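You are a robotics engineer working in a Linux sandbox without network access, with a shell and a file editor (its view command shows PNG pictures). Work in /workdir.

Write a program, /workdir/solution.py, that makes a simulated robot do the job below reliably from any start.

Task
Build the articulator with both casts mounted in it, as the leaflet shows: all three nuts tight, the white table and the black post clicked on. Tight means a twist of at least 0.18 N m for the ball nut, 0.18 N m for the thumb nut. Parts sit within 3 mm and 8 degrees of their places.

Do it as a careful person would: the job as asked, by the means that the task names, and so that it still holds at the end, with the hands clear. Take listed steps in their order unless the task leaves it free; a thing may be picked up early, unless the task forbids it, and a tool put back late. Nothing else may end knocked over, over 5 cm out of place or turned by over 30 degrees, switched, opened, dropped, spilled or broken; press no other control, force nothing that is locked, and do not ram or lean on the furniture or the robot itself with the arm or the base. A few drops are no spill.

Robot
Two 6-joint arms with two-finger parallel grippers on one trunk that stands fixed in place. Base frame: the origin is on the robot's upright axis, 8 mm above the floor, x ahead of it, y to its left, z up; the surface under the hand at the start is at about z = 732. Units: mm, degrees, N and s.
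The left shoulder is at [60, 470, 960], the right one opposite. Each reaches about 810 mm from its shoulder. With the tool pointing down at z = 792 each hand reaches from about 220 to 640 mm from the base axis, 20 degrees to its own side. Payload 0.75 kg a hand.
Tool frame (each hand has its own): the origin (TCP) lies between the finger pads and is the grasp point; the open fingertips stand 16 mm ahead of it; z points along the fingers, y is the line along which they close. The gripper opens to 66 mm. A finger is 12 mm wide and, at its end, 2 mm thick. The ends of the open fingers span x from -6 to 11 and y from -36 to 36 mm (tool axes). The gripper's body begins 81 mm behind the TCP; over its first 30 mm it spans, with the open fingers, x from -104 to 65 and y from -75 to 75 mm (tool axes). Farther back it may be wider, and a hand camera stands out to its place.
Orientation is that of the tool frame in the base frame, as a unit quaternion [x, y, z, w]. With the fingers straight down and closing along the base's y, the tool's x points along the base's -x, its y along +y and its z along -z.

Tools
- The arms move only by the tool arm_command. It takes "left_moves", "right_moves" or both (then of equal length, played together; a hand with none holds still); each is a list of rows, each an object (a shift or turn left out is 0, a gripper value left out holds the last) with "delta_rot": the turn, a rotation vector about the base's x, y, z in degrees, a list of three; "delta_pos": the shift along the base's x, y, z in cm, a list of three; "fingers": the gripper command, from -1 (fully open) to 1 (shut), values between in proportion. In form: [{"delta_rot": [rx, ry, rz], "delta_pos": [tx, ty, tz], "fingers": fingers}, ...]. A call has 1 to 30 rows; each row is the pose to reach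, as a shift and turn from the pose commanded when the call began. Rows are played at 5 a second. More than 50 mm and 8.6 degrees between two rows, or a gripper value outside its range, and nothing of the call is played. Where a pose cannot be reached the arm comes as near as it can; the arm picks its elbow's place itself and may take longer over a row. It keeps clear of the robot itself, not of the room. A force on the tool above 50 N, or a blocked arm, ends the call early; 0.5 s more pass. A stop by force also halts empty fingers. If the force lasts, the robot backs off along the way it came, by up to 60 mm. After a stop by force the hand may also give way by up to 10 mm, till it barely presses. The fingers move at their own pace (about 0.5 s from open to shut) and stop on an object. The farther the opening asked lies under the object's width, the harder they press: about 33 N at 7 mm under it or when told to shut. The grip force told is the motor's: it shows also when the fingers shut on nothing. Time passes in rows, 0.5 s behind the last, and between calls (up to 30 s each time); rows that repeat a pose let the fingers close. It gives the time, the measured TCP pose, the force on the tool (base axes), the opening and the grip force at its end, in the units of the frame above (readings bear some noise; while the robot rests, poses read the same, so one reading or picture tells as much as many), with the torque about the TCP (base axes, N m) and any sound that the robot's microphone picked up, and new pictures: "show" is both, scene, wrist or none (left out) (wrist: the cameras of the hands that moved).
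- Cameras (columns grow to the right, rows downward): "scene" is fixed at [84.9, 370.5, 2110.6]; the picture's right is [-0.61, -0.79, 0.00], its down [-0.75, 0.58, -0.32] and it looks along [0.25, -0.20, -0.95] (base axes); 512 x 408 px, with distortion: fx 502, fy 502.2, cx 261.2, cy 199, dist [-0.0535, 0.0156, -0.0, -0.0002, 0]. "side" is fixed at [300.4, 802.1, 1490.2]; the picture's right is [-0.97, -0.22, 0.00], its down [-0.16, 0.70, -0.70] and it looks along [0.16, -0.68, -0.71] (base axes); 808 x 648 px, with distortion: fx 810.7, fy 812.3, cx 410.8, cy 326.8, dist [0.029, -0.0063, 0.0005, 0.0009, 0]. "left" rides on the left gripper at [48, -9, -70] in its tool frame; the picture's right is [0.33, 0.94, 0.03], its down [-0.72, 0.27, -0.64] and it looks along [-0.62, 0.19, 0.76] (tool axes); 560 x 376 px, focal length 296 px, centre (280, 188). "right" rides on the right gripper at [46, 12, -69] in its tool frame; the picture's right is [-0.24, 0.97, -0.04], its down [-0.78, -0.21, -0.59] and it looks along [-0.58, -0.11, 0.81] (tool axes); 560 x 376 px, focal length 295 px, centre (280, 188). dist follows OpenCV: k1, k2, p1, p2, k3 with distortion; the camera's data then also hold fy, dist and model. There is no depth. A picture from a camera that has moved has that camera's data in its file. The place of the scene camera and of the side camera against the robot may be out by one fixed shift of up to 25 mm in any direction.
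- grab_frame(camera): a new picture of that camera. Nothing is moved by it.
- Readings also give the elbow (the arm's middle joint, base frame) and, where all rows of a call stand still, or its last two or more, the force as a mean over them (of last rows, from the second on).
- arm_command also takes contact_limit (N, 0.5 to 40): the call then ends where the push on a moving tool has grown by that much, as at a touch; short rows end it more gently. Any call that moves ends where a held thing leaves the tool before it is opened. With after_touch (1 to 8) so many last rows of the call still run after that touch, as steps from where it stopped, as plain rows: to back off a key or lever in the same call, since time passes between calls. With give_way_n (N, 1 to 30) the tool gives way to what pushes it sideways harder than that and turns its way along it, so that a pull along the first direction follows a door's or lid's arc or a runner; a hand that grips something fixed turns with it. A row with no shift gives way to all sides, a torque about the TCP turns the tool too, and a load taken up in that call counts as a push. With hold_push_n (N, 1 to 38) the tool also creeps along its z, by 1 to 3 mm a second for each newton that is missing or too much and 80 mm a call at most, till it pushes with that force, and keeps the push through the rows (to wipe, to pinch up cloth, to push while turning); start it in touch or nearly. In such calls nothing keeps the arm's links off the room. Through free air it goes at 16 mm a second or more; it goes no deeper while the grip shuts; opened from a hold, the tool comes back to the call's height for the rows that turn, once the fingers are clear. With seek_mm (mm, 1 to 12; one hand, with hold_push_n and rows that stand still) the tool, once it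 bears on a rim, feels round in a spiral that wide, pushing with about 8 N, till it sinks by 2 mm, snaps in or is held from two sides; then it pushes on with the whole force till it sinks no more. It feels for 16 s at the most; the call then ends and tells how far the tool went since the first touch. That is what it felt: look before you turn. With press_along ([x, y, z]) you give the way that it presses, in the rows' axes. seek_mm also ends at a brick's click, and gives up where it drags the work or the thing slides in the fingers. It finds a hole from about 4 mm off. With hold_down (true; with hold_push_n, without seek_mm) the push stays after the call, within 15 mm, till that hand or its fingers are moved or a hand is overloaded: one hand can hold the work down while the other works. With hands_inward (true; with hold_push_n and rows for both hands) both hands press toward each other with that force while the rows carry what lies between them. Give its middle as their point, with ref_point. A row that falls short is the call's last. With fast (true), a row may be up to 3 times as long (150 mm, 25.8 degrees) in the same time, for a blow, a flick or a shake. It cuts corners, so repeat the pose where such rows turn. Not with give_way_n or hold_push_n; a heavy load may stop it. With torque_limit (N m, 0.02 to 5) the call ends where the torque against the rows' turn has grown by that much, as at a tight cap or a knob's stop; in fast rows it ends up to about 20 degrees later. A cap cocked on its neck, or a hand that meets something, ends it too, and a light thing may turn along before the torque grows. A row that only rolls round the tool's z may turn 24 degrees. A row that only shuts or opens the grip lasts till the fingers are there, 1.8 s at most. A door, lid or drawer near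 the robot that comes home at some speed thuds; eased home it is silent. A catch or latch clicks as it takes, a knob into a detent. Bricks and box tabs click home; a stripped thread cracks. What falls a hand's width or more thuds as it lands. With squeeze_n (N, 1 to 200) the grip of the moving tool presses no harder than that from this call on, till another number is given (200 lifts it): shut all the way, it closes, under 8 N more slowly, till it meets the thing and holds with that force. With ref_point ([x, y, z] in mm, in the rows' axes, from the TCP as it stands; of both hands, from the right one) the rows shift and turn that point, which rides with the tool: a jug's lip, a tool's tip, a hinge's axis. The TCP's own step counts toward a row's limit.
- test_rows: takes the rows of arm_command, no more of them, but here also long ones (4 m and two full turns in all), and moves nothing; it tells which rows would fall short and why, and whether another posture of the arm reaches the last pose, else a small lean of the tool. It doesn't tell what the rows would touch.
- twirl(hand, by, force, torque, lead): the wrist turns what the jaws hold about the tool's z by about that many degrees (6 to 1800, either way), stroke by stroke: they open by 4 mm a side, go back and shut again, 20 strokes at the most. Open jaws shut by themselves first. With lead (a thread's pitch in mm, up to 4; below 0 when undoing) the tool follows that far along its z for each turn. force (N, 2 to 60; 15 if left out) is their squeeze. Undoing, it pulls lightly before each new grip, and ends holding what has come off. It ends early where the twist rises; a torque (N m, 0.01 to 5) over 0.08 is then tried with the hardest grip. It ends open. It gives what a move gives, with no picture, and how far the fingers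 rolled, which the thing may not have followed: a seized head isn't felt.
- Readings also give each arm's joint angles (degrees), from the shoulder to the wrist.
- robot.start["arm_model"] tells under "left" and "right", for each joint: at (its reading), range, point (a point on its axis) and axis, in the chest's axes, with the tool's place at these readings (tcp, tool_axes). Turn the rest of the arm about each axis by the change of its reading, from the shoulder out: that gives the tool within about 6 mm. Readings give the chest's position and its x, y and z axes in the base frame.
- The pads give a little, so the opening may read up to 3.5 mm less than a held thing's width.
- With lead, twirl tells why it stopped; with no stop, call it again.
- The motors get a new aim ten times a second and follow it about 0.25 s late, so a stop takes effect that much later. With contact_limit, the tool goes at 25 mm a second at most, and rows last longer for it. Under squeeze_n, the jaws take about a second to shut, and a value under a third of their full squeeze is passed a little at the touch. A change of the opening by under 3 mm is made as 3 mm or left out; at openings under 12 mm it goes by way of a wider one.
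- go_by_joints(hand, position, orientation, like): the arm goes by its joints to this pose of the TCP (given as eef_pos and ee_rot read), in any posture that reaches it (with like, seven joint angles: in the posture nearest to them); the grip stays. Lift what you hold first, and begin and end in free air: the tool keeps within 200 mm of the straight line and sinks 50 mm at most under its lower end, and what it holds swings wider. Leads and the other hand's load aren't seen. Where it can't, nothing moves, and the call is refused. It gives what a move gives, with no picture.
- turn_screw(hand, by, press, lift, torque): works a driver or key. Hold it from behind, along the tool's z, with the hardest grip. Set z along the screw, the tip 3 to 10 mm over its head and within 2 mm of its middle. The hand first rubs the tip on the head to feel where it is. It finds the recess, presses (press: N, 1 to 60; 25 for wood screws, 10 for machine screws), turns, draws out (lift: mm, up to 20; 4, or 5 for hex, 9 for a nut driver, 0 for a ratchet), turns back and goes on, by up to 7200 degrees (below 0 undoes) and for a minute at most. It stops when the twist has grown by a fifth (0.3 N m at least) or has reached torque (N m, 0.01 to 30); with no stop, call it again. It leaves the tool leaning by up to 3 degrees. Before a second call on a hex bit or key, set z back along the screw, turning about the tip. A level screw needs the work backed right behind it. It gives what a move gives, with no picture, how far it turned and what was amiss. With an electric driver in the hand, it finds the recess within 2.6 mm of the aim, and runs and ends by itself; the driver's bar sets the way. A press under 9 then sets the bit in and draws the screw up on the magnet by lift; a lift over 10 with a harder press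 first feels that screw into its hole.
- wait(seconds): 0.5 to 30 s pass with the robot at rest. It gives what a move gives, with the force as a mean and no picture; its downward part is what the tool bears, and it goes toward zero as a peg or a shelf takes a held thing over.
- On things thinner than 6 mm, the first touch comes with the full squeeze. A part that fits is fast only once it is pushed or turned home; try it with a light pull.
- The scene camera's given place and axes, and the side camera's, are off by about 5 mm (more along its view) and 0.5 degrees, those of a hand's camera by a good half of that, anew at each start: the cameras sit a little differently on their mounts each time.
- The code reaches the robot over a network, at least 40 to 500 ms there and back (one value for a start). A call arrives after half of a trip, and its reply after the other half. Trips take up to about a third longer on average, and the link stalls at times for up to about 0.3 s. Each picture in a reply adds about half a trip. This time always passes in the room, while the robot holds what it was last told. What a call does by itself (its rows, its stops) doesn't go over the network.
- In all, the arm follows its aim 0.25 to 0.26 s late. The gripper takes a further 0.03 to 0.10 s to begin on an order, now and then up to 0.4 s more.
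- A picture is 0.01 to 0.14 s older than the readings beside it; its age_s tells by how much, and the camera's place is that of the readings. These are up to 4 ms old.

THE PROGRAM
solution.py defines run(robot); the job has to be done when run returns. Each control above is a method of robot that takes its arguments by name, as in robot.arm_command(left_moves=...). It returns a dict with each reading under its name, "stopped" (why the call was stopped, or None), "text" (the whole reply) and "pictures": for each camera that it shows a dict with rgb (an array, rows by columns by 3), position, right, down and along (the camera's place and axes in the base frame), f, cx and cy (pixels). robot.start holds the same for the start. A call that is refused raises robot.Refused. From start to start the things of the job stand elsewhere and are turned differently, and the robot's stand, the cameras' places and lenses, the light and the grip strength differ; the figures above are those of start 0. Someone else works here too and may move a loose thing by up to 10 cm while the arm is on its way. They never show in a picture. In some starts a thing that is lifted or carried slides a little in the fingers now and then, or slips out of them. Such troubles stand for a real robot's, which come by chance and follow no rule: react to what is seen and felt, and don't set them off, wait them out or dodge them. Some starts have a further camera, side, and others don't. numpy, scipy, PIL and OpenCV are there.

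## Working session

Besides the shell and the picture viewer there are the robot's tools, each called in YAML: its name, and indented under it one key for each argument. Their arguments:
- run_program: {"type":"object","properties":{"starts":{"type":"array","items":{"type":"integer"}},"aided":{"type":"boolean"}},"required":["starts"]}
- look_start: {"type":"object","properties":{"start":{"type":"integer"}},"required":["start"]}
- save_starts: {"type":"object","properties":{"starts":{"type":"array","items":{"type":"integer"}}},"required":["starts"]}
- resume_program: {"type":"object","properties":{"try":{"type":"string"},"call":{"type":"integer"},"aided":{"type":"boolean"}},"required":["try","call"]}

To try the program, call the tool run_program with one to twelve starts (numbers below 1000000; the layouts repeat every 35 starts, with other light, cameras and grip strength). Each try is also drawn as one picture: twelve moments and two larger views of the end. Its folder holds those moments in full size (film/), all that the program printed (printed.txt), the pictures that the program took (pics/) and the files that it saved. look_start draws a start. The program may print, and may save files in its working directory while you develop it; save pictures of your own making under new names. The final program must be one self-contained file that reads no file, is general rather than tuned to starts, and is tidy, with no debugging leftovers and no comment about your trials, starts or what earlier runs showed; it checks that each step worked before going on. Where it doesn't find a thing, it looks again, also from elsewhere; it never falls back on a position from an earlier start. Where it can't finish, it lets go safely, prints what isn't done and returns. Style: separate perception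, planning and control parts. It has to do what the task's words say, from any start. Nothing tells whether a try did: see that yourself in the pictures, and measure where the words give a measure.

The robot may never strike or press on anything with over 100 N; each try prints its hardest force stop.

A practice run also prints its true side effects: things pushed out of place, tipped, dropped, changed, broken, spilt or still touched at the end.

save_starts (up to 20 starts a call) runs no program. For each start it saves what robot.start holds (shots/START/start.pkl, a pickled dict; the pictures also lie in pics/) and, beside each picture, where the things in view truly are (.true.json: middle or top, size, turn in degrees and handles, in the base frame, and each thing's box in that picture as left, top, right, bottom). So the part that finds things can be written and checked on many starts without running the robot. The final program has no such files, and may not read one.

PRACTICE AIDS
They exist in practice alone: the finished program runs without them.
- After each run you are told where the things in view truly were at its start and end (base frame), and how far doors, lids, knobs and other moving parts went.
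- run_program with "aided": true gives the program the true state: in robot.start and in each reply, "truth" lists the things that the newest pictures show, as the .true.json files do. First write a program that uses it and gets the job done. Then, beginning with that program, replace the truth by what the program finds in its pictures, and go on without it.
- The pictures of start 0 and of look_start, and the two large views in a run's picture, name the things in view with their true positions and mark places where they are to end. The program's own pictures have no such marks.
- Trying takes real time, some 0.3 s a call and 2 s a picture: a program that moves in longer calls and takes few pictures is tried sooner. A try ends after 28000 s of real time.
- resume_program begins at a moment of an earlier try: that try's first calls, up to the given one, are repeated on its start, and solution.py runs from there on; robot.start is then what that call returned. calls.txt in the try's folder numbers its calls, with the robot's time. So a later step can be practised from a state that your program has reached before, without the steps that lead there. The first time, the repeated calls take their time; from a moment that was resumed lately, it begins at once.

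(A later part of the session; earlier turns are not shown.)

run_program:
  starts: [111,128,129,130,131,132,133,134]
  aided: true

```text
start 111: the program ran to its end; ended at 1922 s after 722 calls; force stops 0; side effects: none; picture: runs/037_start111/film.png
truly, at the start (base frame, mm): articulator frame middle [424.0, 122.0, 783.0], turned -107.0 degrees; column middle [413.0, 501.0, 766.0], turned 77.0 degrees; column middle [482.0, 431.0, 766.0], turned -135.0 degrees; cross bar middle [581.0, 309.0, 755.0], turned -115.0 degrees; black mounting plate middle [298.0, -141.0, 741.0], turned 46.0 degrees; yellow mounted cast middle [389.0, -120.0, 751.0], turned -6.0 degrees; wax bite middle [352.0, -248.0, 754.0], turned -89.0 degrees; blue mounted cast middle [562.0, -55.0, 754.0], turned -164.0 degrees; red mounting plate middle [538.0, -195.0, 747.0], turned -33.0 degrees; upper arm middle [438.0, 325.0, 761.0], turned 24.0 degrees; incisal pin middle [360.0, 233.0, 798.0], turned -84.0 degrees; ball nut middle [294.0, 423.0, 746.0], turned 24.0 degrees; ball nut middle [253.0, 339.0, 746.0], turned -177.0 degrees; pin table middle [257.0, 259.0, 740.0], turned -175.0 degrees; thumb nut middle [284.0, -5.0, 740.0], turned 173.0 degrees; prop post middle [582.0, 131.0, 740.0], turned 115.0 degrees
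truly, at the end (base frame, mm): articulator frame middle [352.0, 79.0, 783.0], turned -1.0 degrees; column middle [406.0, 135.0, 781.0], turned -7.0 degrees; column middle [299.0, 136.0, 781.0], turned 88.0 degrees; cross bar middle [352.0, 135.0, 819.0], turned 179.0 degrees; black mounting plate middle [352.0, 81.0, 756.0], turned 179.0 degrees; yellow mounted cast middle [352.0, 81.0, 777.0], turned -1.0 degrees; wax bite middle [352.0, 81.0, 796.0], turned -1.0 degrees; blue mounted cast middle [352.0, 81.0, 818.0], turned -2.0 degrees; red mounting plate middle [352.0, 80.0, 848.0], turned -3.0 degrees; upper arm middle [352.0, 81.0, 854.0], turned 0.0 degrees; incisal pin middle [352.0, 26.0, 817.0], turned -89.0 degrees; ball nut middle [406.0, 135.0, 837.0], turned 76.0 degrees; ball nut middle [299.0, 136.0, 837.0], turned -164.0 degrees; pin table middle [351.0, 27.0, 755.0], turned -138.0 degrees; thumb nut middle [352.0, 80.0, 861.0], turned 124.0 degrees; prop post middle [353.0, 135.0, 872.0], turned -22.0 degrees
Setback: the cross bar does not sit right.
Setback: injected drop of white table.
Setback: injected drop of blue cast.
Setback: injected drop of red plate.
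Setback: injected drop of upper arm.
Setback: no hand can bring the upper arm to its place.
Setback: injected drop of incisal pin.
The articulator is built.

start 128: the program ran to its end; ended at 2148 s after 702 calls; force stops 1, the hardest at 50 N; side effects: none; picture: runs/037_start128/film.png
truly, at the start (base frame, mm): articulator frame middle [445.0, -31.0, 800.0], turned -70.0 degrees; column middle [354.0, 79.0, 783.0], turned -146.0 degrees; column middle [350.0, 223.0, 793.0], turned 39.0 degrees; cross bar middle [582.0, 232.0, 770.0], turned -88.0 degrees; black mounting plate middle [370.0, -135.0, 757.0], turned 177.0 degrees; yellow mounted cast middle [421.0, -409.0, 768.0], turned 28.0 degrees; wax bite middle [424.0, -244.0, 769.0], turned -121.0 degrees; blue mounted cast middle [496.0, -136.0, 771.0], turned 15.0 degrees; red mounting plate middle [596.0, -299.0, 764.0], turned 9.0 degrees; upper arm middle [455.0, 188.0, 776.0], turned 69.0 degrees; incisal pin middle [359.0, 177.0, 815.0], turned -80.0 degrees; ball nut middle [307.0, 40.0, 763.0], turned -19.0 degrees; ball nut middle [482.0, 111.0, 763.0], turned -177.0 degrees; pin table middle [312.0, -68.0, 756.0], turned 130.0 degrees; thumb nut middle [430.0, 317.0, 757.0], turned -4.0 degrees; prop post middle [575.0, 87.0, 756.0], turned 82.0 degrees
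truly, at the end (base frame, mm): articulator frame middle [395.0, -34.0, 800.0], turned 13.0 degrees; column middle [330.0, 10.0, 798.0], turned 47.0 degrees; column middle [435.0, 33.0, 798.0], turned 50.0 degrees; cross bar middle [383.0, 21.0, 837.0], turned 13.0 degrees; black mounting plate middle [394.0, -33.0, 773.0], turned 13.0 degrees; yellow mounted cast middle [394.0, -32.0, 794.0], turned 13.0 degrees; wax bite middle [394.0, -33.0, 813.0], turned 13.0 degrees; blue mounted cast middle [393.0, -33.0, 836.0], turned 12.0 degrees; red mounting plate middle [557.0, -181.0, 762.0], turned -88.0 degrees; upper arm middle [454.0, 188.0, 776.0], turned 69.0 degrees; incisal pin middle [359.0, 177.0, 815.0], turned -80.0 degrees; ball nut middle [330.0, 9.0, 855.0], turned 14.0 degrees; ball nut middle [435.0, 33.0, 855.0], turned 101.0 degrees; pin table middle [407.0, -86.0, 772.0], turned 164.0 degrees; thumb nut middle [430.0, 317.0, 757.0], turned -4.0 degrees; prop post middle [575.0, 87.0, 756.0], turned 82.0 degrees
Setback: injected drop of column.
Setback: injected drop of cross bar.
Setback: the ball nut has come off.
Setback: injected drop of white table.
Setback: the right arm was stopped: stopped in row 5 (right hand): the held thing left the tool; the commanded pose is now the measured one.
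Setback: injected drop of wax bite.
Setback: injected drop of red plate.
Setback: the fingers did not close on the red plate.
Setback: the fingers did not close on the red plate.
Setback: the fingers did not close on the red plate.
Setback: the fingers did not close on the red plate.
Giving up: too many setbacks in one step. Not done: red plate, upper arm, thumb nut, black post, incisal pin.

start 129: the program ran to its end; ended at 780 s after 211 calls; force stops 0; side effects: mount bench supply was pushed out of place; picture: runs/037_start129/film.png
truly, at the start (base frame, mm): articulator frame middle [380.0, -108.0, 784.0], turned 167.0 degrees; column middle [303.0, 329.0, 767.0], turned -178.0 degrees; column middle [556.0, 276.0, 767.0], turned -137.0 degrees; cross bar middle [561.0, 136.0, 755.0], turned 101.0 degrees; black mounting plate middle [296.0, -301.0, 742.0], turned -143.0 degrees; yellow mounted cast middle [412.0, -311.0, 752.0], turned -155.0 degrees; wax bite middle [321.0, -383.0, 756.0], turned 14.0 degrees; blue mounted cast middle [492.0, -422.0, 755.0], turned -57.0 degrees; red mounting plate middle [491.0, -202.0, 748.0], turned -26.0 degrees; upper arm middle [460.0, 148.0, 761.0], turned -80.0 degrees; incisal pin middle [343.0, 70.0, 798.0], turned -92.0 degrees; ball nut middle [323.0, 112.0, 757.0], turned 122.0 degrees; ball nut middle [276.0, 290.0, 747.0], turned 9.0 degrees; pin table middle [660.0, 205.0, 741.0], turned -171.0 degrees; thumb nut middle [551.0, 28.0, 741.0], turned 89.0 degrees; prop post middle [263.0, 127.0, 741.0], turned 163.0 degrees
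truly, at the end (base frame, mm): articulator frame middle [300.0, -9.0, 784.0], turned 90.0 degrees; column middle [244.0, -62.0, 782.0], turned -79.0 degrees; column middle [244.0, 43.0, 782.0], turned -32.0 degrees; cross bar middle [516.0, 144.0, 755.0], turned 101.0 degrees; black mounting plate middle [296.0, -301.0, 742.0], turned -143.0 degrees; yellow mounted cast middle [412.0, -311.0, 752.0], turned -155.0 degrees; wax bite middle [321.0, -383.0, 756.0], turned 14.0 degrees; blue mounted cast middle [492.0, -422.0, 755.0], turned -57.0 degrees; red mounting plate middle [491.0, -202.0, 748.0], turned -26.0 degrees; upper arm middle [435.0, 137.0, 761.0], turned -75.0 degrees; incisal pin middle [343.0, 70.0, 798.0], turned -92.0 degrees; ball nut middle [323.0, 112.0, 757.0], turned 122.0 degrees; ball nut middle [276.0, 290.0, 747.0], turned 9.0 degrees; pin table middle [660.0, 205.0, 741.0], turned -171.0 degrees; thumb nut middle [551.0, 28.0, 741.0], turned 89.0 degrees; prop post middle [263.0, 127.0, 741.0], turned 163.0 degrees
Setback: injected drop of cross bar.
Setback: the fingers did not close on the cross bar.
Setback: the fingers did not close on the cross bar.
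Setback: the fingers did not close on the cross bar.
Setback: no hand can bring the cross bar to its place.
Giving up: too many setbacks in one step. Not done: cross bar, ball nut, ball nut, black plate, white table, yellow cast, wax bite, blue cast, red plate, upper arm, thumb nut, black post, incisal pin.

start 130: the program ran to its end; ended at 3719 s after 1165 calls; force stops 0; side effects: none; picture: runs/037_start130/film.png
truly, at the start (base frame, mm): articulator frame middle [419.0, -142.0, 795.0], turned -106.0 degrees; column middle [290.0, -88.0, 778.0], turned 165.0 degrees; column middle [453.0, 288.0, 778.0], turned -128.0 degrees; cross bar middle [605.0, 40.0, 767.0], turned 53.0 degrees; black mounting plate middle [346.0, -396.0, 754.0], turned 104.0 degrees; yellow mounted cast middle [274.0, -352.0, 764.0], turned 179.0 degrees; wax bite middle [380.0, -304.0, 766.0], turned -143.0 degrees; blue mounted cast middle [552.0, -168.0, 767.0], turned -57.0 degrees; red mounting plate middle [288.0, -236.0, 760.0], turned 22.0 degrees; upper arm middle [517.0, 71.0, 772.0], turned 143.0 degrees; incisal pin middle [384.0, 32.0, 809.0], turned -106.0 degrees; ball nut middle [543.0, 176.0, 759.0], turned 107.0 degrees; ball nut middle [294.0, -130.0, 759.0], turned 78.0 degrees; pin table middle [382.0, 202.0, 762.0], turned 105.0 degrees; thumb nut middle [309.0, -38.0, 753.0], turned 95.0 degrees; prop post middle [593.0, -43.0, 753.0], turned 180.0 degrees
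truly, at the end (base frame, mm): articulator frame middle [417.0, -140.0, 795.0], turned -108.0 degrees; column middle [486.0, -108.0, 793.0], turned 28.0 degrees; column middle [452.0, -207.0, 793.0], turned -57.0 degrees; cross bar middle [469.0, -157.0, 830.0], turned 71.0 degrees; black mounting plate middle [419.0, -141.0, 769.0], turned -110.0 degrees; yellow mounted cast middle [419.0, -140.0, 789.0], turned -115.0 degrees; wax bite middle [419.0, -139.0, 808.0], turned -116.0 degrees; blue mounted cast middle [418.0, -138.0, 830.0], turned -118.0 degrees; red mounting plate middle [422.0, -136.0, 864.0], turned -131.0 degrees; upper arm middle [421.0, -136.0, 859.0], turned 47.0 degrees; incisal pin middle [383.0, 32.0, 809.0], turned -106.0 degrees; ball nut middle [453.0, -207.0, 847.0], turned 74.0 degrees; ball nut middle [486.0, -108.0, 847.0], turned -8.0 degrees; pin table middle [369.0, -124.0, 768.0], turned 25.0 degrees; thumb nut middle [424.0, -137.0, 876.0], turned -1.0 degrees; prop post middle [469.0, -167.0, 872.0], turned 81.0 degrees
Setback: injected drop of column.
Setback: injected drop of column.
Setback: the ball nut has been moved.
Setback: injected drop of yellow cast.
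Setback: injected drop of red plate.
Setback: injected drop of upper arm.
Setback: the upper arm does not go in.
Setback: injected drop of black post.
Setback: the frame has been moved.
Setback: the black post does not sit right.
Setback: the black post has not clicked.
Setback: the black post is nowhere to be seen.
Giving up: too many setbacks in one step. Not done: black post, incisal pin.

start 131: the program ran to its end; ended at 4788 s after 1260 calls; force stops 0; side effects: none; picture: runs/037_start131/film.png
truly, at the start (base frame, mm): articulator frame middle [478.0, -26.0, 799.0], turned 6.0 degrees; column middle [316.0, 230.0, 791.0], turned -62.0 degrees; column middle [291.0, 14.0, 781.0], turned -102.0 degrees; cross bar middle [577.0, 195.0, 769.0], turned -96.0 degrees; black mounting plate middle [375.0, -360.0, 756.0], turned -66.0 degrees; yellow mounted cast middle [526.0, -183.0, 767.0], turned -62.0 degrees; wax bite middle [392.0, -180.0, 768.0], turned -79.0 degrees; blue mounted cast middle [303.0, -52.0, 770.0], turned 173.0 degrees; red mounting plate middle [244.0, -313.0, 762.0], turned 112.0 degrees; upper arm middle [472.0, 201.0, 774.0], turned 93.0 degrees; incisal pin middle [353.0, 161.0, 814.0], turned 9.0 degrees; ball nut middle [324.0, 56.0, 761.0], turned -168.0 degrees; ball nut middle [337.0, 386.0, 761.0], turned -82.0 degrees; pin table middle [506.0, 92.0, 755.0], turned 129.0 degrees; thumb nut middle [298.0, -142.0, 755.0], turned -67.0 degrees; prop post middle [253.0, 45.0, 755.0], turned 100.0 degrees
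truly, at the end (base frame, mm): articulator frame middle [398.0, -21.0, 799.0], turned 15.0 degrees; column middle [437.0, 48.0, 797.0], turned 133.0 degrees; column middle [331.0, 21.0, 797.0], turned 52.0 degrees; cross bar middle [384.0, 34.0, 836.0], turned 14.0 degrees; black mounting plate middle [398.0, -20.0, 772.0], turned 14.0 degrees; yellow mounted cast middle [398.0, -20.0, 792.0], turned 13.0 degrees; wax bite middle [397.0, -21.0, 812.0], turned 13.0 degrees; blue mounted cast middle [398.0, -22.0, 835.0], turned 13.0 degrees; red mounting plate middle [359.0, -3.0, 864.0], turned -23.0 degrees; upper arm middle [359.0, 0.0, 869.0], turned -23.0 degrees; incisal pin middle [353.0, 161.0, 814.0], turned 9.0 degrees; ball nut middle [331.0, 21.0, 854.0], turned -103.0 degrees; ball nut middle [437.0, 48.0, 854.0], turned -46.0 degrees; pin table middle [412.0, -73.0, 771.0], turned 126.0 degrees; thumb nut middle [358.0, 3.0, 879.0], turned -13.0 degrees; prop post middle [253.0, 45.0, 755.0], turned 100.0 degrees
Setback: injected drop of column.
Setback: injected drop of cross bar.
Setback: injected drop of ball nut.
Setback: injected drop of blue cast.
Setback: the thumb nut has come off.
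Setback: the frame is nowhere to be seen.
Setback: the frame is nowhere to be seen.
Setback: the upper arm is nowhere to be seen.
Setback: the red plate is nowhere to be seen.
Setback: the red plate is nowhere to be seen.
Setback: the red plate is nowhere to be seen.
Setback: the red plate is nowhere to be seen.
Setback: the red plate is nowhere to be seen.
Giving up: too many setbacks in one step. Not done: red plate, upper arm, thumb nut, black post, incisal pin.

start 132: the program ran to its end; ended at 2238 s after 697 calls; force stops 2, the hardest at 50 N; side effects: arti plate high on the floor; picture: runs/037_start132/film.png
truly, at the start (base frame, mm): articulator frame middle [483.0, -135.0, 782.0], turned 28.0 degrees; column middle [422.0, 40.0, 765.0], turned -135.0 degrees; column middle [262.0, 69.0, 765.0], turned 57.0 degrees; cross bar middle [554.0, 141.0, 755.0], turned 99.0 degrees; black mounting plate middle [350.0, -243.0, 741.0], turned 41.0 degrees; yellow mounted cast middle [544.0, -16.0, 752.0], turned -141.0 degrees; wax bite middle [482.0, -324.0, 754.0], turned -95.0 degrees; blue mounted cast middle [480.0, -456.0, 754.0], turned -26.0 degrees; red mounting plate middle [595.0, -206.0, 747.0], turned -15.0 degrees; upper arm middle [443.0, 169.0, 760.0], turned -84.0 degrees; incisal pin middle [361.0, 51.0, 796.0], turned 98.0 degrees; ball nut middle [327.0, 61.0, 756.0], turned 57.0 degrees; ball nut middle [495.0, 44.0, 747.0], turned -109.0 degrees; pin table middle [315.0, 142.0, 750.0], turned -123.0 degrees; thumb nut middle [313.0, -16.0, 741.0], turned -149.0 degrees; prop post middle [226.0, 235.0, 740.0], turned -103.0 degrees
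truly, at the end (base frame, mm): articulator frame middle [418.0, -86.0, 782.0], turned 163.0 degrees; column middle [451.0, -153.0, 780.0], turned 76.0 degrees; column middle [353.0, -123.0, 780.0], turned -22.0 degrees; cross bar middle [402.0, -138.0, 817.0], turned 163.0 degrees; black mounting plate middle [417.0, -88.0, 756.0], turned -17.0 degrees; yellow mounted cast middle [417.0, -88.0, 776.0], turned 161.0 degrees; wax bite middle [356.0, -72.0, 738.0], turned -93.0 degrees; blue mounted cast middle [343.0, -1.0, 755.0], turned -171.0 degrees; red mounting plate middle [298.0, -170.0, 7.0], turned -80.0 degrees; upper arm middle [516.0, 392.0, 744.0], turned 0.0 degrees; incisal pin middle [361.0, 52.0, 796.0], turned 98.0 degrees; ball nut middle [353.0, -123.0, 834.0], turned -39.0 degrees; ball nut middle [451.0, -153.0, 834.0], turned 45.0 degrees; pin table middle [433.0, -38.0, 755.0], turned 156.0 degrees; thumb nut middle [281.0, -38.0, 741.0], turned -134.0 degrees; prop post middle [226.0, 235.0, 740.0], turned -103.0 degrees
Setback: the right arm was stopped: stopped in row 7 (right hand): the held thing left the tool; the commanded pose is now the measured one.
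Setback: injected drop of white table.
Setback: injected drop of red plate.
Setback: the left arm was stopped: stopped in row 3 (left hand): the arm was blocked; the commanded pose is now the measured one.
Setback: the left arm was stopped: stopped in row 5 (left hand): the force on the tool passed its limit at 50 N (the readings are from after the stop); the commanded pose is now the measured one.
Setback: the left arm was stopped: stopped in row 5 (left hand): the force on the tool passed its limit at 50 N (the readings are from after the stop); the commanded pose is now the measured one.
Setback: the red plate is nowhere to be seen.
Setback: the red plate is nowhere to be seen.
Setback: the red plate is nowhere to be seen.
Setback: the red plate is nowhere to be seen.
Setback: the red plate is nowhere to be seen.
Giving up: too many setbacks in one step. Not done: red plate, upper arm, thumb nut, black post, incisal pin.

start 133: the program ran to its end; ended at 1764 s after 526 calls; force stops 0; side effects: none; picture: runs/037_start133/film.png
truly, at the start (base frame, mm): articulator frame middle [366.0, -22.0, 789.0], turned -176.0 degrees; column middle [529.0, 101.0, 772.0], turned -159.0 degrees; column middle [231.0, 207.0, 772.0], turned 16.0 degrees; cross bar middle [563.0, 212.0, 759.0], turned -98.0 degrees; black mounting plate middle [428.0, -342.0, 747.0], turned 173.0 degrees; yellow mounted cast middle [336.0, -226.0, 758.0], turned -68.0 degrees; wax bite middle [532.0, -218.0, 759.0], turned 77.0 degrees; blue mounted cast middle [687.0, -303.0, 760.0], turned -152.0 degrees; red mounting plate middle [557.0, -101.0, 753.0], turned -43.0 degrees; upper arm middle [456.0, 226.0, 765.0], turned -98.0 degrees; incisal pin middle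 [356.0, 110.0, 803.0], turned -80.0 degrees; ball nut middle [334.0, 181.0, 762.0], turned -164.0 degrees; ball nut middle [468.0, 133.0, 752.0], turned 176.0 degrees; pin table middle [303.0, 105.0, 756.0], turned -134.0 degrees; thumb nut middle [355.0, 323.0, 747.0], turned -173.0 degrees; prop post middle [403.0, -139.0, 746.0], turned -122.0 degrees
truly, at the end (base frame, mm): articulator frame middle [333.0, -21.0, 789.0], turned 15.0 degrees; column middle [369.0, 47.0, 787.0], turned -23.0 degrees; column middle [267.0, 18.0, 787.0], turned -40.0 degrees; cross bar middle [319.0, 32.0, 825.0], turned -165.0 degrees; black mounting plate middle [428.0, -342.0, 747.0], turned 173.0 degrees; yellow mounted cast middle [336.0, -226.0, 758.0], turned -68.0 degrees; wax bite middle [532.0, -218.0, 759.0], turned 77.0 degrees; blue mounted cast middle [687.0, -303.0, 760.0], turned -152.0 degrees; red mounting plate middle [557.0, -101.0, 753.0], turned -43.0 degrees; upper arm middle [456.0, 226.0, 765.0], turned -98.0 degrees; incisal pin middle [351.0, 113.0, 803.0], turned -66.0 degrees; ball nut middle [267.0, 18.0, 843.0], turned -72.0 degrees; ball nut middle [530.0, 426.0, 749.0], turned -162.0 degrees; pin table middle [280.0, 109.0, 752.0], turned -136.0 degrees; thumb nut middle [355.0, 323.0, 747.0], turned -173.0 degrees; prop post middle [403.0, -139.0, 746.0], turned -122.0 degrees
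Setback: the left arm was stopped: stopped in row 5 (left hand): the arm was blocked (hand on something outside); the commanded pose is now the measured one.
Setback: injected drop of column.
Setback: the ball nut has been moved.
Setback: the ball nut has come off.
Setback: the ball nut has been moved.
Setback: the ball nut has been moved.
Setback: the ball nut has been moved.
Setback: the ball nut has been moved.
Giving up: too many setbacks in one step. Not done: ball nut, black plate, white table, yellow cast, wax bite, blue cast, red plate, upper arm, thumb nut, black post, incisal pin.

start 134: the program ran to its end; ended at 2057 s after 732 calls; force stops 0; side effects: none; picture: runs/037_start134/film.png
truly, at the start (base frame, mm): articulator frame middle [376.0, -70.0, 781.0], turned -2.0 degrees; column middle [592.0, 274.0, 764.0], turned -44.0 degrees; column middle [571.0, 37.0, 764.0], turned 46.0 degrees; cross bar middle [529.0, 182.0, 754.0], turned 55.0 degrees; black mounting plate middle [511.0, -85.0, 740.0], turned -65.0 degrees; yellow mounted cast middle [479.0, -150.0, 750.0], turned 68.0 degrees; wax bite middle [292.0, -314.0, 752.0], turned -95.0 degrees; blue mounted cast middle [245.0, -197.0, 753.0], turned 14.0 degrees; red mounting plate middle [413.0, -426.0, 746.0], turned -112.0 degrees; upper arm middle [405.0, 174.0, 760.0], turned -8.0 degrees; incisal pin middle [320.0, 147.0, 795.0], turned -107.0 degrees; ball nut middle [400.0, 76.0, 745.0], turned -178.0 degrees; ball nut middle [386.0, 391.0, 745.0], turned 73.0 degrees; pin table middle [231.0, -92.0, 739.0], turned 169.0 degrees; thumb nut middle [368.0, -208.0, 740.0], turned -133.0 degrees; prop post middle [661.0, 199.0, 739.0], turned -30.0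 degrees
truly, at the end (base frame, mm): articulator frame middle [288.0, 15.0, 781.0], turned 75.0 degrees; column middle [248.0, 78.0, 779.0], turned -22.0 degrees; column middle [222.0, -20.0, 779.0], turned -86.0 degrees; cross bar middle [235.0, 28.0, 816.0], turned 75.0 degrees; black mounting plate middle [285.0, 16.0, 755.0], turned 75.0 degrees; yellow mounted cast middle [285.0, 15.0, 775.0], turned 75.0 degrees; wax bite middle [285.0, 15.0, 794.0], turned 74.0 degrees; blue mounted cast middle [286.0, 15.0, 815.0], turned 74.0 degrees; red mounting plate middle [285.0, 14.0, 844.0], turned 72.0 degrees; upper arm middle [285.0, 14.0, 849.0], turned 74.0 degrees; incisal pin middle [336.0, 0.0, 814.0], turned 120.0 degrees; ball nut middle [222.0, -21.0, 833.0], turned -66.0 degrees; ball nut middle [248.0, 79.0, 833.0], turned 106.0 degrees; pin table middle [336.0, 2.0, 754.0], turned -162.0 degrees; thumb nut middle [285.0, 14.0, 856.0], turned -6.0 degrees; prop post middle [235.0, 28.0, 866.0], turned 44.0 degrees
Setback: injected drop of column.
Setback: injected drop of column.
Setback: injected drop of black plate.
Setback: injected drop of yellow cast.
Setback: injected drop of thumb nut.
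The articulator is built.
```

```bash
cd /workdir && ls && ls runs | tail -12 && wc -l src/*.py && cat solution.py && df -h . | tail -1
```

```text
build.sh
dev
lg
pics
runs
shots
solution.py
src
start0
view
036_start3
036_start5
036_start7
036_start9
037_start111
037_start128
037_start129
037_start130
037_start131
037_start132
037_start133
037_start134
    20 src/0_head.py
   254 src/1_geometry.py
   180 src/2_shapes.py
   178 src/3_fit.py
   127 src/4_belief.py
   241 src/5_world.py
   320 src/6_find.py
   458 src/7_plan.py
   214 src/8_control.py
   561 src/9_skills.py
  2553 total
import sys; sys.path.insert(0,'/workdir/dev')
import hx
def run(robot):
    hx.Job.ATTEMPTS=5
    hx.inject(0.3,int(abs(sum(robot.start['left_eef_pos']))*10))
    hx.main(robot)
/dev/vda        252G   17G   65G  21% /
```

```bash
cd /workdir && cat src/9_skills.py
```

```text
class Worker:
    """Looks, grips, sets down, presses and screws with the two arms."""

    # x, y, z, yaw and lean of the left tool for a look over its half of the bench
    SURVEY = ((240, 40, 1010, -30, -15), (360, 160, 1060, 90, -30), (440, 120, 1060, 60, -30), (480, 280, 1060, 90, -30),
              (480, 320, 1010, 30, -30), (520, 280, 1010, -90, -15), (520, 320, 1010, -60, -15), (520, 360, 1060, -90, -30),
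              (240, 400, 1010, -90, -30), (320, 400, 1060, 0, -30))
    PARKING = (300, 480, 1010, 0, 0)
    NEAR, FAR = (190, 230, 280), (290, 350, 420)  # distances to look from
    CLICK_FORCES = (12, 22, 30, 36)
    PECKS = ((0, 0), (0, 0), (2, 0), (-2, 0), (0, 1.5), (0, -1.5))  # where a part is tried, along the tool's x and y
    BRACE_FORCE = 20
    TIGHT = 0.31  # N m as the wrist reads it, with its friction of up to 0.07

    def __init__(self, robot):
        self.world = World(robot.start)
        self.belief, self.frame = self.world.belief, self.world.part(FRAME)
        self.finder, self.planner = Finder(self.world), None
        self.arms = {side: Arm(robot, hand) for side, hand in self.world.hands.items()}
        for side, arm in self.arms.items():
            arm.partner = self.arms[OTHER[side]]

    # ---- Moving about ----

    @staticmethod
    def posture(arm, x, y, z, yaw, lean):
        mirror = np.sign(SHOULDER[arm.side][1])
        return pose(pointing_down(mirror * yaw, lean), (x, mirror * y, z))

    def park(self, arm, solids=()):
        goal = self.posture(arm, *self.PARKING)
        if np.linalg.norm(arm.miss(goal, FINGERTIP)) > 50:
            arm.follow(self.planner.flight(arm.side, arm.tool, goal, solids) if self.planner else [arm.joints_for(goal)])

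    def fly(self, arm, goal, opening=None, solids=()):
        """Takes a hand through the air. The other one makes room, unless it is among the solids to avoid."""
        if not solids:
            self.park(arm.partner)
        arm.follow(self.planner.flight(arm.side, arm.tool, goal, solids), rest=3, opening=opening, show="wrist")

    # ---- Looking ----

    def tour(self, aside=0):
        """Shots of the whole bench."""
        shots = []
        for side, order in (("left", 1), ("right", -1)):
            arm = self.arms[side]
            if self.world.load(side):
                continue
            self.park(arm.partner)
            if self.planner:
                self.park(arm)
            for x, y, z, yaw, lean in self.SURVEY[::order]:
                arm.follow([arm.joints_for(self.posture(arm, x - abs(aside), y, z, yaw + aside, lean))], rest=3, show="wrist")
                shots.append(arm.shot())
        return shots

    def survey(self):
        """Calibrates the hands, finds the parts and maps the bench. A part or two may be left for a closer search."""
        shots = [arm.shot() for arm in self.arms.values()]
        for aside in (0, 20, -20):
            shots += self.tour(aside)
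            if not aside:
                for shot in shots:
                    self.world.see_fingers(shot)
                self.finder.learn_bench_colour(shots)
            self.finder.find_kit(shots)
            missing = [part.kind for part in self.world.kit if not part.known]
            if len(missing) < 3 and not {FRAME, STAND} & set(missing):
                self.finder.bench = BenchMap(self.finder, shots)
                self.planner = Planner(self.world, self.finder.bench)
                return
        raise Trouble("not found: " + ", ".join(kind.name for kind in missing))

    def glances(self, spot, distances):
        """Shots of a spot (bench axes) from three sides."""
        shots = []
        for side, tool in self.planner.viewpoints(spot + self.world.bench_height * UP, distances):
            self.fly(self.arms[side], tool, FULL_OPENING)
            shots.append(self.arms[side].shot())
        return shots

    def inspect(self, part, spot):
        """Looks closely for a part at a spot. Tells whether it is there."""
        shots = self.glances(spot, self.NEAR)
        part.lose()
        return bool(shots) and self.finder.find_tumbled(part, shots, spot) > 0

    def hunt(self, part, shots, area):
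        """Follows up what the shots show of a lost part in an area. Tells whether it is found."""
        if part is self.frame:
            return self.finder.find_frame(shots, area) > 0
        return any(self.inspect(part, spot) for spot in self.finder.suspects(part.kind, shots, area))

    def search(self, part):
        """Finds a part anew: first around where it was last, then all over the bench."""
        part.lose()
        spot = part.place()[:3, 3] * (1, 1, 0)
        shots = self.glances(spot, self.FAR) if spot[0] > WORK_AREA[0, 0] else []
        if shots and self.hunt(part, shots, np.clip(spot[:2] + [[-170], [170]], *WORK_AREA)):
            return
        if not self.hunt(part, shots + self.tour(self.world.random.uniform(-15, 15)), WORK_AREA):
            raise Trouble(f"the {part.kind.name} is nowhere to be seen")

    def take_stock(self):
        """Searches for what the survey has missed, and looks closely at which way round the post lies."""
        for part in self.world.kit:
            if part.known and part.kind is POST:
                self.inspect(part, carry(part.local, part.shape.centre))
            if not part.known:
                self.search(part)

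    def look(self, arm, part):
        if part is self.world.load(arm.side):
            deviations, about = self.world.leeway(part)
            self.belief.loosen(part, 0.08 * deviations, about)
        return self.world.watch(arm.shot(), part)

    def look_at_work(self, arm):
        """Follows the frame, the parts on it and the part in the hand. Tells whether the work is still there."""
        if self.world.load(arm.side):
            self.look(arm, self.world.load(arm.side))
        return self.look(arm, self.frame) >= 0

    def follow_work(self, arm):
        if not self.look_at_work(arm):
            raise Trouble("the frame is out of sight")

    # ---- Taking and putting ----

    def pick(self, arm, part, grasp):
        """Takes a part and lifts it clear."""
        def goal(back=0.0):
            return part.place() @ grasp.tool @ shift(z=-back)

        def approach():
            self.fly(arm, goal(55), grasp.opening)
            if self.look(arm, part) < 0 and not found_anew:
                return False
            arm.move(goal(18), 12, show="wrist")
            return self.look(arm, part) >= 0 or found_anew

        planned, found_anew = goal(), False
        while not approach():
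            self.search(part)
            if not close(planned, goal(), 8, 12):
                raise Trouble(f"the {part.kind.name} has been moved")
            found_anew = True
        arm.settle(goal(18), FINGERTIP, (grasp.opening - grasp.width) / 6, 3)
        arm.move(goal(), 5)
        arm.settle(goal(), FINGERTIP, 0.8, 3)
        self.close_on(arm, part, grasp)
        if part is self.frame:
            arm.move(shift(z=3) @ self.planner.drag(arm.side, part.place()) @ arm.tool, 5, free=False)
        arm.lift(max(HOLDS[part.kind].lift, self.planner.way_out(part) + 8), HOLDS[part.kind].pace)
        self.look(arm, part)

    def close_on(self, arm, part, grasp):
        arm.grip(0, squeeze_n=HOLDS[part.kind].squeeze)
        if not -6 < arm.opening - grasp.width < 5:
            raise Trouble(f"the fingers did not close on the {part.kind.name}")
        self.belief.hand_over(part, arm.hand.tool)
        pads = grasp.tool @ pose(None, FINGERTIP)
        self.belief.loosen(part, spread((0.6, 1.5, 0.3), (0.7, 0.7, 2.0)), pads)
        self.belief.assume(arm.hand.tool, part, invert(grasp.tool), spread((9, 0.4, 9), 30), pads)

    def lower(self, arm, place, entry, look, allowance=np.inf):
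        """Lowers the part in a hand to a place, which is asked for anew after each look. Tells if it got down."""
        part = self.world.load(arm.side)

        def goal(height):
            return shift(z=height) @ place() @ invert(part.local)

        def sink(height):
            arm.move(goal(height - 2.5), 3 if height > entry - 25 else 7, free=False)
            if height:
                self.look(arm, part)
            miss = arm.miss(goal(height), part.local[:3, 3])
            return arm.clicked or miss[2] < allowance and np.linalg.norm(miss[:2]) < allowance + 3

        arm.move(goal(entry + 4), 10, show="wrist")
        look(arm)
        arm.settle(goal(entry + 3), part.local[:3, 3], 0.5)
        for height in sorted({max(entry - 9, 0), 0}, reverse=True):
            down = sink(height)
            if not down and part.kind is not PIN:
                arm.wiggle(part.local[:3, 3])
                down = sink(height)
            if not down:
                arm.move(shift(z=goal(entry + 4)[2, 3] - arm.tool[2, 3]) @ arm.tool, 6, free=False)
                return False
        return True

    def let_go(self, arm, parent):
        """Opens the hand and draws it back."""
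        part = self.world.load(arm.side)
        arm.relax()
        self.belief.hand_over(part, parent)
        arm.grip(min(arm.opening + 12, FULL_OPENING), squeeze_n=200)
        arm.follow(arm.line(arm.tool @ shift(z=-24), 6) + [arm.joints_for(arm.tool @ shift(z=-back)) for back in (38, 55)],
                   show="wrist")

    def put_down(self, arm, place=None):
        """Stands or lays the part in a hand on the bench, at the given place if it can go there as it is held."""
        part = self.world.load(arm.side)
        for _ in range(3):
            if place is None or not self.planner.fits(arm.side, place):
                place = self.planner.put_away(arm.side)
            if place is None:
                raise Trouble(f"there is no room to put the {part.kind.name} down")
            self.fly(arm, shift(z=35) @ place @ invert(part.local))
            self.look(arm, part)
            if self.planner.fits(arm.side, place):
                break
        self.lower(arm, lambda: place, 3, lambda _: self.look(arm, part))
        self.let_go(arm, self.world.bench)
        deviations, about = self.world.leeway(part)
        self.belief.restart(part, self.world.bench, invert(self.world.bench.place()) @ place, 0.3 * deviations, about)
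        if self.look(arm, part) <= 0:
            self.search(part)

    def hover(self, arm, goal):
        """Takes a hand to a pose high over the work, and makes sure that the work is still below."""
        for _ in range(3):
            self.fly(arm, goal())
            if self.look_at_work(arm):
                return
            before = self.frame.place()
            self.search(self.frame)
            if not close(before, self.frame.place(), 15, 10):
                raise Trouble("the frame has been moved")
        raise Trouble("the frame does not show clearly")

    def insert(self, arm, seat, step):
        """Puts the part in a hand on its seat, and pushes it home if it has to click."""
        part = self.world.load(arm.side)
        self.hover(arm, lambda: shift(z=step.entry + 35) @ seat() @ invert(part.local))
        if not self.planner.fits(arm.side, seat()):
            raise Trouble(f"the {part.kind.name} cannot be put in as it is held")
        try:
            self.peck(arm, seat, step)
            if step.fastening:
                self.push_home(arm, part.local[:3, 3], self.CLICK_FORCES[:-1])
        except Trouble:
            if not arm.clicked:
                raise
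        part.clicked_on = arm.clicked and step.fastening == "click"
        self.leave_on(arm, seat())

    def peck(self, arm, seat, step):
        """Lowers the part in a hand till it goes in, a little aside each further time."""
        for attempt, aside in enumerate(self.PECKS):
            aside = shift(*arm.tool[:2, :2] @ aside)
            allowance = min(2.2 + 0.5 * attempt, 3.7) + 2 * bool(step.fastening)
            if self.lower(arm, lambda: aside @ seat(), step.entry, self.follow_work, allowance):
                return
        raise Trouble(f"the {step.kind.name} does not go in")

    def leave_on(self, arm, seat):
        part = self.world.load(arm.side)
        self.let_go(arm, self.frame)
        self.belief.restart(part, self.frame, invert(self.frame.place()) @ seat, spread(0.5, (0.5, 0.5, 1.2)))

    # ---- Pressing and screwing ----

    def push_home(self, arm, point, forces):
        """Pushes harder and harder till a click is heard."""
        height = arm.tool[2, 3]
        for force in forces:
            if arm.clicked or arm.tool[2, 3] < height - 7 or not arm.press(force, point):
                break

    def poke(self, part):
        """Pushes a part that stands on its stud home with the fingertips. Returns the arm that did."""
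        top = carry(self.world.sized(part.place()), part.shape.height * UP)
        _, side, tool = self.planner.poke(SHOULDER, top, Obstacles(self.planner.bench, self.planner.layout(part)), 4.0)
        if not side:
            raise Trouble(f"no hand can push the {part.kind.name} home")
        arm = self.arms[side]
        try:
            self.touch(arm, invert(self.frame.place()) @ tool)
            self.push_home(arm, FINGERTIP, self.CLICK_FORCES)
        finally:
            part.clicked_on = arm.clicked
        self.withdraw(arm)
        return arm

    def touch(self, arm, tool, solids=()):
        """Sets the shut fingertips on the work. The tool's pose is given in the frame's axes."""
        self.fly(arm, self.frame.place() @ tool @ shift(z=-60), 0, solids)
        self.follow_work(arm)
        arm.move(shift(z=5) @ self.frame.place() @ tool, 12, show="wrist")
        self.look_at_work(arm)
        arm.settle(shift(z=4) @ self.frame.place() @ tool, FINGERTIP, 0.8, 3)
        arm.move(shift(z=-3) @ self.frame.place() @ tool, 3, free=False)

    def withdraw(self, arm):
        arm.relax()
        arm.move(shift(z=6) @ arm.tool, 3, rest=0)
        arm.move(arm.tool @ shift(z=-55), 12, show="wrist")

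    def screw(self, arm, nut, seat, step):
        """Runs a nut down its thread and tightens it. For a ball nut the other hand holds the frame down."""
        helper = arm.partner if step.kind is BALL_NUT else None
        self.hover(arm, lambda: arm.upright_at(seat()[:3, 3] + (step.entry + 32) * UP, -STROKE))
        sweep = self.planner.sweep(arm.side, seat())
        try:
            if helper:
                tool = self.planner.brace(arm.side, self.frame.place(), seat(), self.planner.layout(nut))[2]
                if tool is None:
                    raise Trouble("no hand can hold the frame")
                self.touch(helper, invert(self.frame.place()) @ tool, sweep)
                helper.press(self.BRACE_FORCE)
            if self.world.load(arm.side):
                self.look_at_work(arm)
                if angle_between(nut.place()[:3, 2], UP) > 6:
                    raise Trouble(f"the {nut.kind.name} sits askew in the fingers")
                turn = pose(rot_z(heading((invert(seat()) @ nut.place())[:3, 0])))
                self.lower(arm, lambda: shift(z=step.entry - 1) @ seat() @ turn, 1, self.follow_work)
            self.run_down(arm, helper, nut, seat, step)
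        finally:
            if helper:
                self.withdraw(helper)
                self.park(helper, sweep)

    def run_down(self, arm, helper, nut, seat, step):
        """Turns a nut stroke by stroke till it is tight, and lets go of it."""
        height, twists = nut.place()[2, 3] - seat()[2, 3], []
        try:
            for stroke in range(int(step.entry) + 8):
                if stroke or not self.world.load(arm.side):
                    height = self.regrip(arm, nut, seat, height)
                roll, pad = arm.joints[5], NUT_PAD if stroke else nut.local[:3, 3]
                push = 0 if helper or height > 2 else 8
                free = arm.spin(arm.joints, np.arange(8, STROKE - roll, 8), push, pad, torque_limit=0.05)
                if not free or arm.twist > 0.18:
                    twists.append(self.tighten(arm, helper, pad))
                height = max(0.0, height - THREAD_PITCH * (arm.joints[5] - roll) / 360)
                if twists and twists[-1] > self.TIGHT or sum(twist > self.TIGHT - 0.09 for twist in twists) > 2:
                    return
            raise Trouble(f"the {nut.kind.name} does not get tight")
        finally:
            if self.world.load(arm.side):
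                self.leave_on(arm, shift(z=height) @ seat())

    def regrip(self, arm, nut, seat, height):
        """Lets go of a nut, rolls back and takes it again. Returns its height over its seat."""
        hold = HOLDS[nut.kind]
        width = self.world.scale * hold.lines[0][0]
        self.belief.restart(nut, self.frame, invert(self.frame.place()) @ shift(z=height) @ seat(), spread((0.5, 0.5, 0.6), 0.3))
        arm.relax()
        arm.grip(width + 11)
        arm.move(shift(z=8) @ arm.tool, 4, rest=0)
        arm.follow([arm.joints_for(arm.upright_at(nut.place()[:3, 3] + (hold.tips + 10) * UP, -STROKE))],
                   rest=3, fast=True, show="wrist")
        self.look_at_work(arm)
        if self.look(arm, nut) < -0.02:
            nut.lose()
            raise Trouble(f"the {nut.kind.name} has come off")
        goal = arm.upright_at(nut.place()[:3, 3] + max(hold.tips, 3.0 - height) * UP, -STROKE)
        arm.move(goal, 4)
        arm.settle(goal, NUT_PAD, 0.6, 4)
        self.close_on(arm, nut, Grasp(invert(nut.place()) @ goal, width, 0))
        return nut.place()[2, 3] - seat()[2, 3]

    def tighten(self, arm, helper, pad):
        """Turns on in small steps till the twist is high enough or the fingers slip. Returns the highest twist."""
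        if helper:
            helper.press(self.BRACE_FORCE)
        start, opening, twist = arm.joints, arm.opening, 0.0
        for angle in np.arange(5, min(50, JOINT_STOPS[1, 5] - start[5]), 4):
            if twist > self.TIGHT or arm.opening < max(opening - 3, 15):
                break
            arm.spin(start, [angle] * 2, 0 if helper else 15, pad)
            twist = max(twist, arm.twist)
        return twist

    # ---- After trouble ----

    def recover(self):
        """Frees the hands and raises them. What one of them still holds is put on the bench."""
        for arm in self.arms.values():
            part = self.world.load(arm.side)
            if part and arm.opening < 4:
                part.lose()
            if self.world.load(arm.side):
                arm.move(shift(z=self.planner.way_out(part)) @ arm.tool, 6, free=False)
                self.put_down(arm)
            elif carry(arm.tool, FINGERTIP)[2] < self.world.bench_height + 160:
                arm.relax()
                arm.grip(min(arm.opening + 12, FULL_OPENING))
                self.withdraw(arm)

    def clear_hands(self):
        self.recover()
        for arm in self.arms.values():
            self.park(arm)


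# ======================================================================================
# The job
# ======================================================================================

class Job:
    ATTEMPTS, PATIENCE = 7, 30  # the most setbacks in one step and in all

    def __init__(self, robot):
        self.worker = Worker(robot)
        self.world, self.frame = self.worker.world, self.worker.frame
        self.mounted, self.site, self.attempt, self.setbacks = [], np.eye(4), 0, 0

    @property
    def steps_left(self):
        return STEPS[len(self.mounted):]

    def seat(self, step):
        """Where a step's part has to go, lined up with the part that takes it."""
        seat = self.worker.planner.seat(step, self.frame.place())
        if step.guide is not FRAME:
            own = next(other for other in STEPS if other.kind is step.guide)
            seat[:2, 3] = carry(self.world.sized(self.world.part(step.guide).place()), np.subtract(step.seat, own.seat))[:2]
        return seat

    def fetch(self, part, place, sides=SHOULDER, step=None):
        """Takes a part so that it can be put at a place, by way of the bench if need be. Returns that last leg."""
        worker = self.worker
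        for _ in range(4):
            leg = worker.planner.next_leg(part, place, sides, step)[0]
            if not leg.side:
                break
            worker.pick(worker.arms[leg.side], part, leg.grasp)
            if leg.place is place:
                return leg
            worker.put_down(worker.arms[leg.side], leg.place @ leg.twin)
        raise Trouble(f"no hand can bring the {part.kind.name} to its place")

    def place_frame(self):
        """Moves the frame, unless the hands can build on it where it stands."""
        for _ in range(3):
            if close(self.site, self.frame.place(), 12, 8):
                return
            site = self.worker.planner.site(STEPS)
            self.site = self.frame.place() if site is None else site
            if site is not None:
                self.worker.put_down(self.worker.arms[self.fetch(self.frame, site).side], site)

    def started(self, part, step):
        """Whether a part is on its thread or its stud already."""
        return bool(step.fastening) and part.parent is self.frame and np.linalg.norm(self.misfit(part, step)[:2]) < 3

    def mount(self, part, step):
        """Does one step of the leaflet, or what is left of it after a setback."""
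        worker, planner = self.worker, self.worker.planner
        started = self.started(part, step)
        if step.fastening == "screw":
            sides = planner.screwing_sides(step, self.frame.place(), planner.layout(part))
            if not sides:
                raise Trouble(f"no hand can turn the {part.kind.name} where the frame stands")
            arm = worker.arms[min(sides, key=sides.get) if started else self.fetch(part, self.seat(step), sides, step).side]
            worker.screw(arm, part, lambda: self.seat(step), step)
            self.check(arm, part, step)
        elif not started:
            leg = self.fetch(part, self.seat(step), step=step)
            worker.insert(worker.arms[leg.side], lambda: self.seat(step) @ leg.twin, step)
            self.check(worker.arms[leg.side], part, step)
        if step.fastening == "click" and not part.clicked_on:
            self.check(worker.poke(part), part, step)
            if not part.clicked_on:
                raise Trouble(f"the {part.kind.name} has not clicked")

    def misfit(self, part, step):
        """How far a part's middle is from its place along the frame's axes, and by how much it is turned."""
        miss, centre = invert(self.worker.planner.seat(step, np.eye(4))) @ part.local, self.world.scale * part.shape.centre
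        yaw = heading(miss[:3, 0])
        return (*(carry(miss, centre) - rot_z(yaw * (part.kind.period < 360)) @ centre),
                wrap(yaw, part.kind.period) if part.kind.period else 0.0, angle_between(miss[:3, 2], UP))

    def sits_right(self, part, step, arm=None):
        """Whether a part is seen on its seat, from where an arm is or else from elsewhere. None if it does not show."""
        worker, before, evidence = self.worker, self.world.belief.snapshot(), 0.0
        views = worker.planner.viewpoints(part.place()[:3, 3], worker.NEAR)[:2]
        for side, tool in [(arm.side, None), *views] if arm else views:
            self.world.belief.restore(before)
            if tool is not None:
                worker.fly(worker.arms[side], tool, FULL_OPENING)
            if not worker.look_at_work(worker.arms[side]):
                worker.search(self.frame)
                before = self.world.belief.snapshot()
            evidence, misfit = worker.look(worker.arms[side], part), self.misfit(part, step)
            distance = np.linalg.norm(misfit[:2] if step.fastening == "click" else misfit[:3])
            if part.clicked_on or evidence > 0 and distance < 2.8 and np.linalg.norm(misfit[3:]) < 6.5:
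                return True
        if evidence < 0:
            part.lose()
        return False if evidence else None

    def check(self, arm, part, step):
        if not self.sits_right(part, step, arm):
            raise Trouble(f"the {part.kind.name} does not sit right")

    def last_step_undone(self):
        last = STEPS[len(self.mounted) - 1]
        return bool(self.mounted) and not last.fastening and self.sits_right(self.mounted[-1], last) is False

    def advance(self):
        """Does the next step of the leaflet. After a setback, it first makes sure of where things are."""
        if not self.frame.known:
            self.worker.search(self.frame)
        if not self.mounted:
            self.place_frame()
        step = self.steps_left[0]
        loose = [part for part in self.world.kit if part.kind is step.kind and part not in self.mounted]
        part = min(loose, key=lambda part: np.linalg.norm((part.place() - self.seat(step))[:3, 3]))
        threaded = step.fastening == "screw" and self.started(part, step)
        if not part.known or self.attempt in (2, 4) and not threaded and not part.clicked_on:
            self.worker.search(part)
        if self.attempt and part.parent is not self.frame and self.last_step_undone():
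            self.mounted.pop()
        else:
            self.mount(part, step)
            self.mounted.append(part)

    def persist(self, action):
        """Tries an action till it comes off, and brings the hands to order after each failure."""
        failures = []
        for self.attempt in range(self.ATTEMPTS):
            try:
                if self.worker.planner:
                    self.worker.planner.setbacks = failures
                if self.attempt:
                    self.worker.recover()
                return action()
            except Trouble as trouble:
                print(f"Setback: {trouble}.")
                failures += [arm.tool for arm in self.worker.arms.values()]
                self.setbacks += 1
        raise Trouble("too many setbacks in one step")

    def build(self):
        if not self.worker.planner:
            self.persist(self.worker.survey)
            self.persist(self.worker.take_stock)
        while self.steps_left:
            if self.setbacks > self.PATIENCE:
                raise Trouble("too many setbacks")
            self.persist(self.advance)


def run(robot):
    job = Job(robot)
    try:
        job.build()
        print("The articulator is built.")
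    except Trouble as trouble:
        print(f"Giving up: {trouble}. Not done: {', '.join(step.kind.name for step in job.steps_left)}.")
    try:
        job.persist(job.worker.clear_hands)
    except Trouble:
        print("Not done: the hands are not clear.")
```

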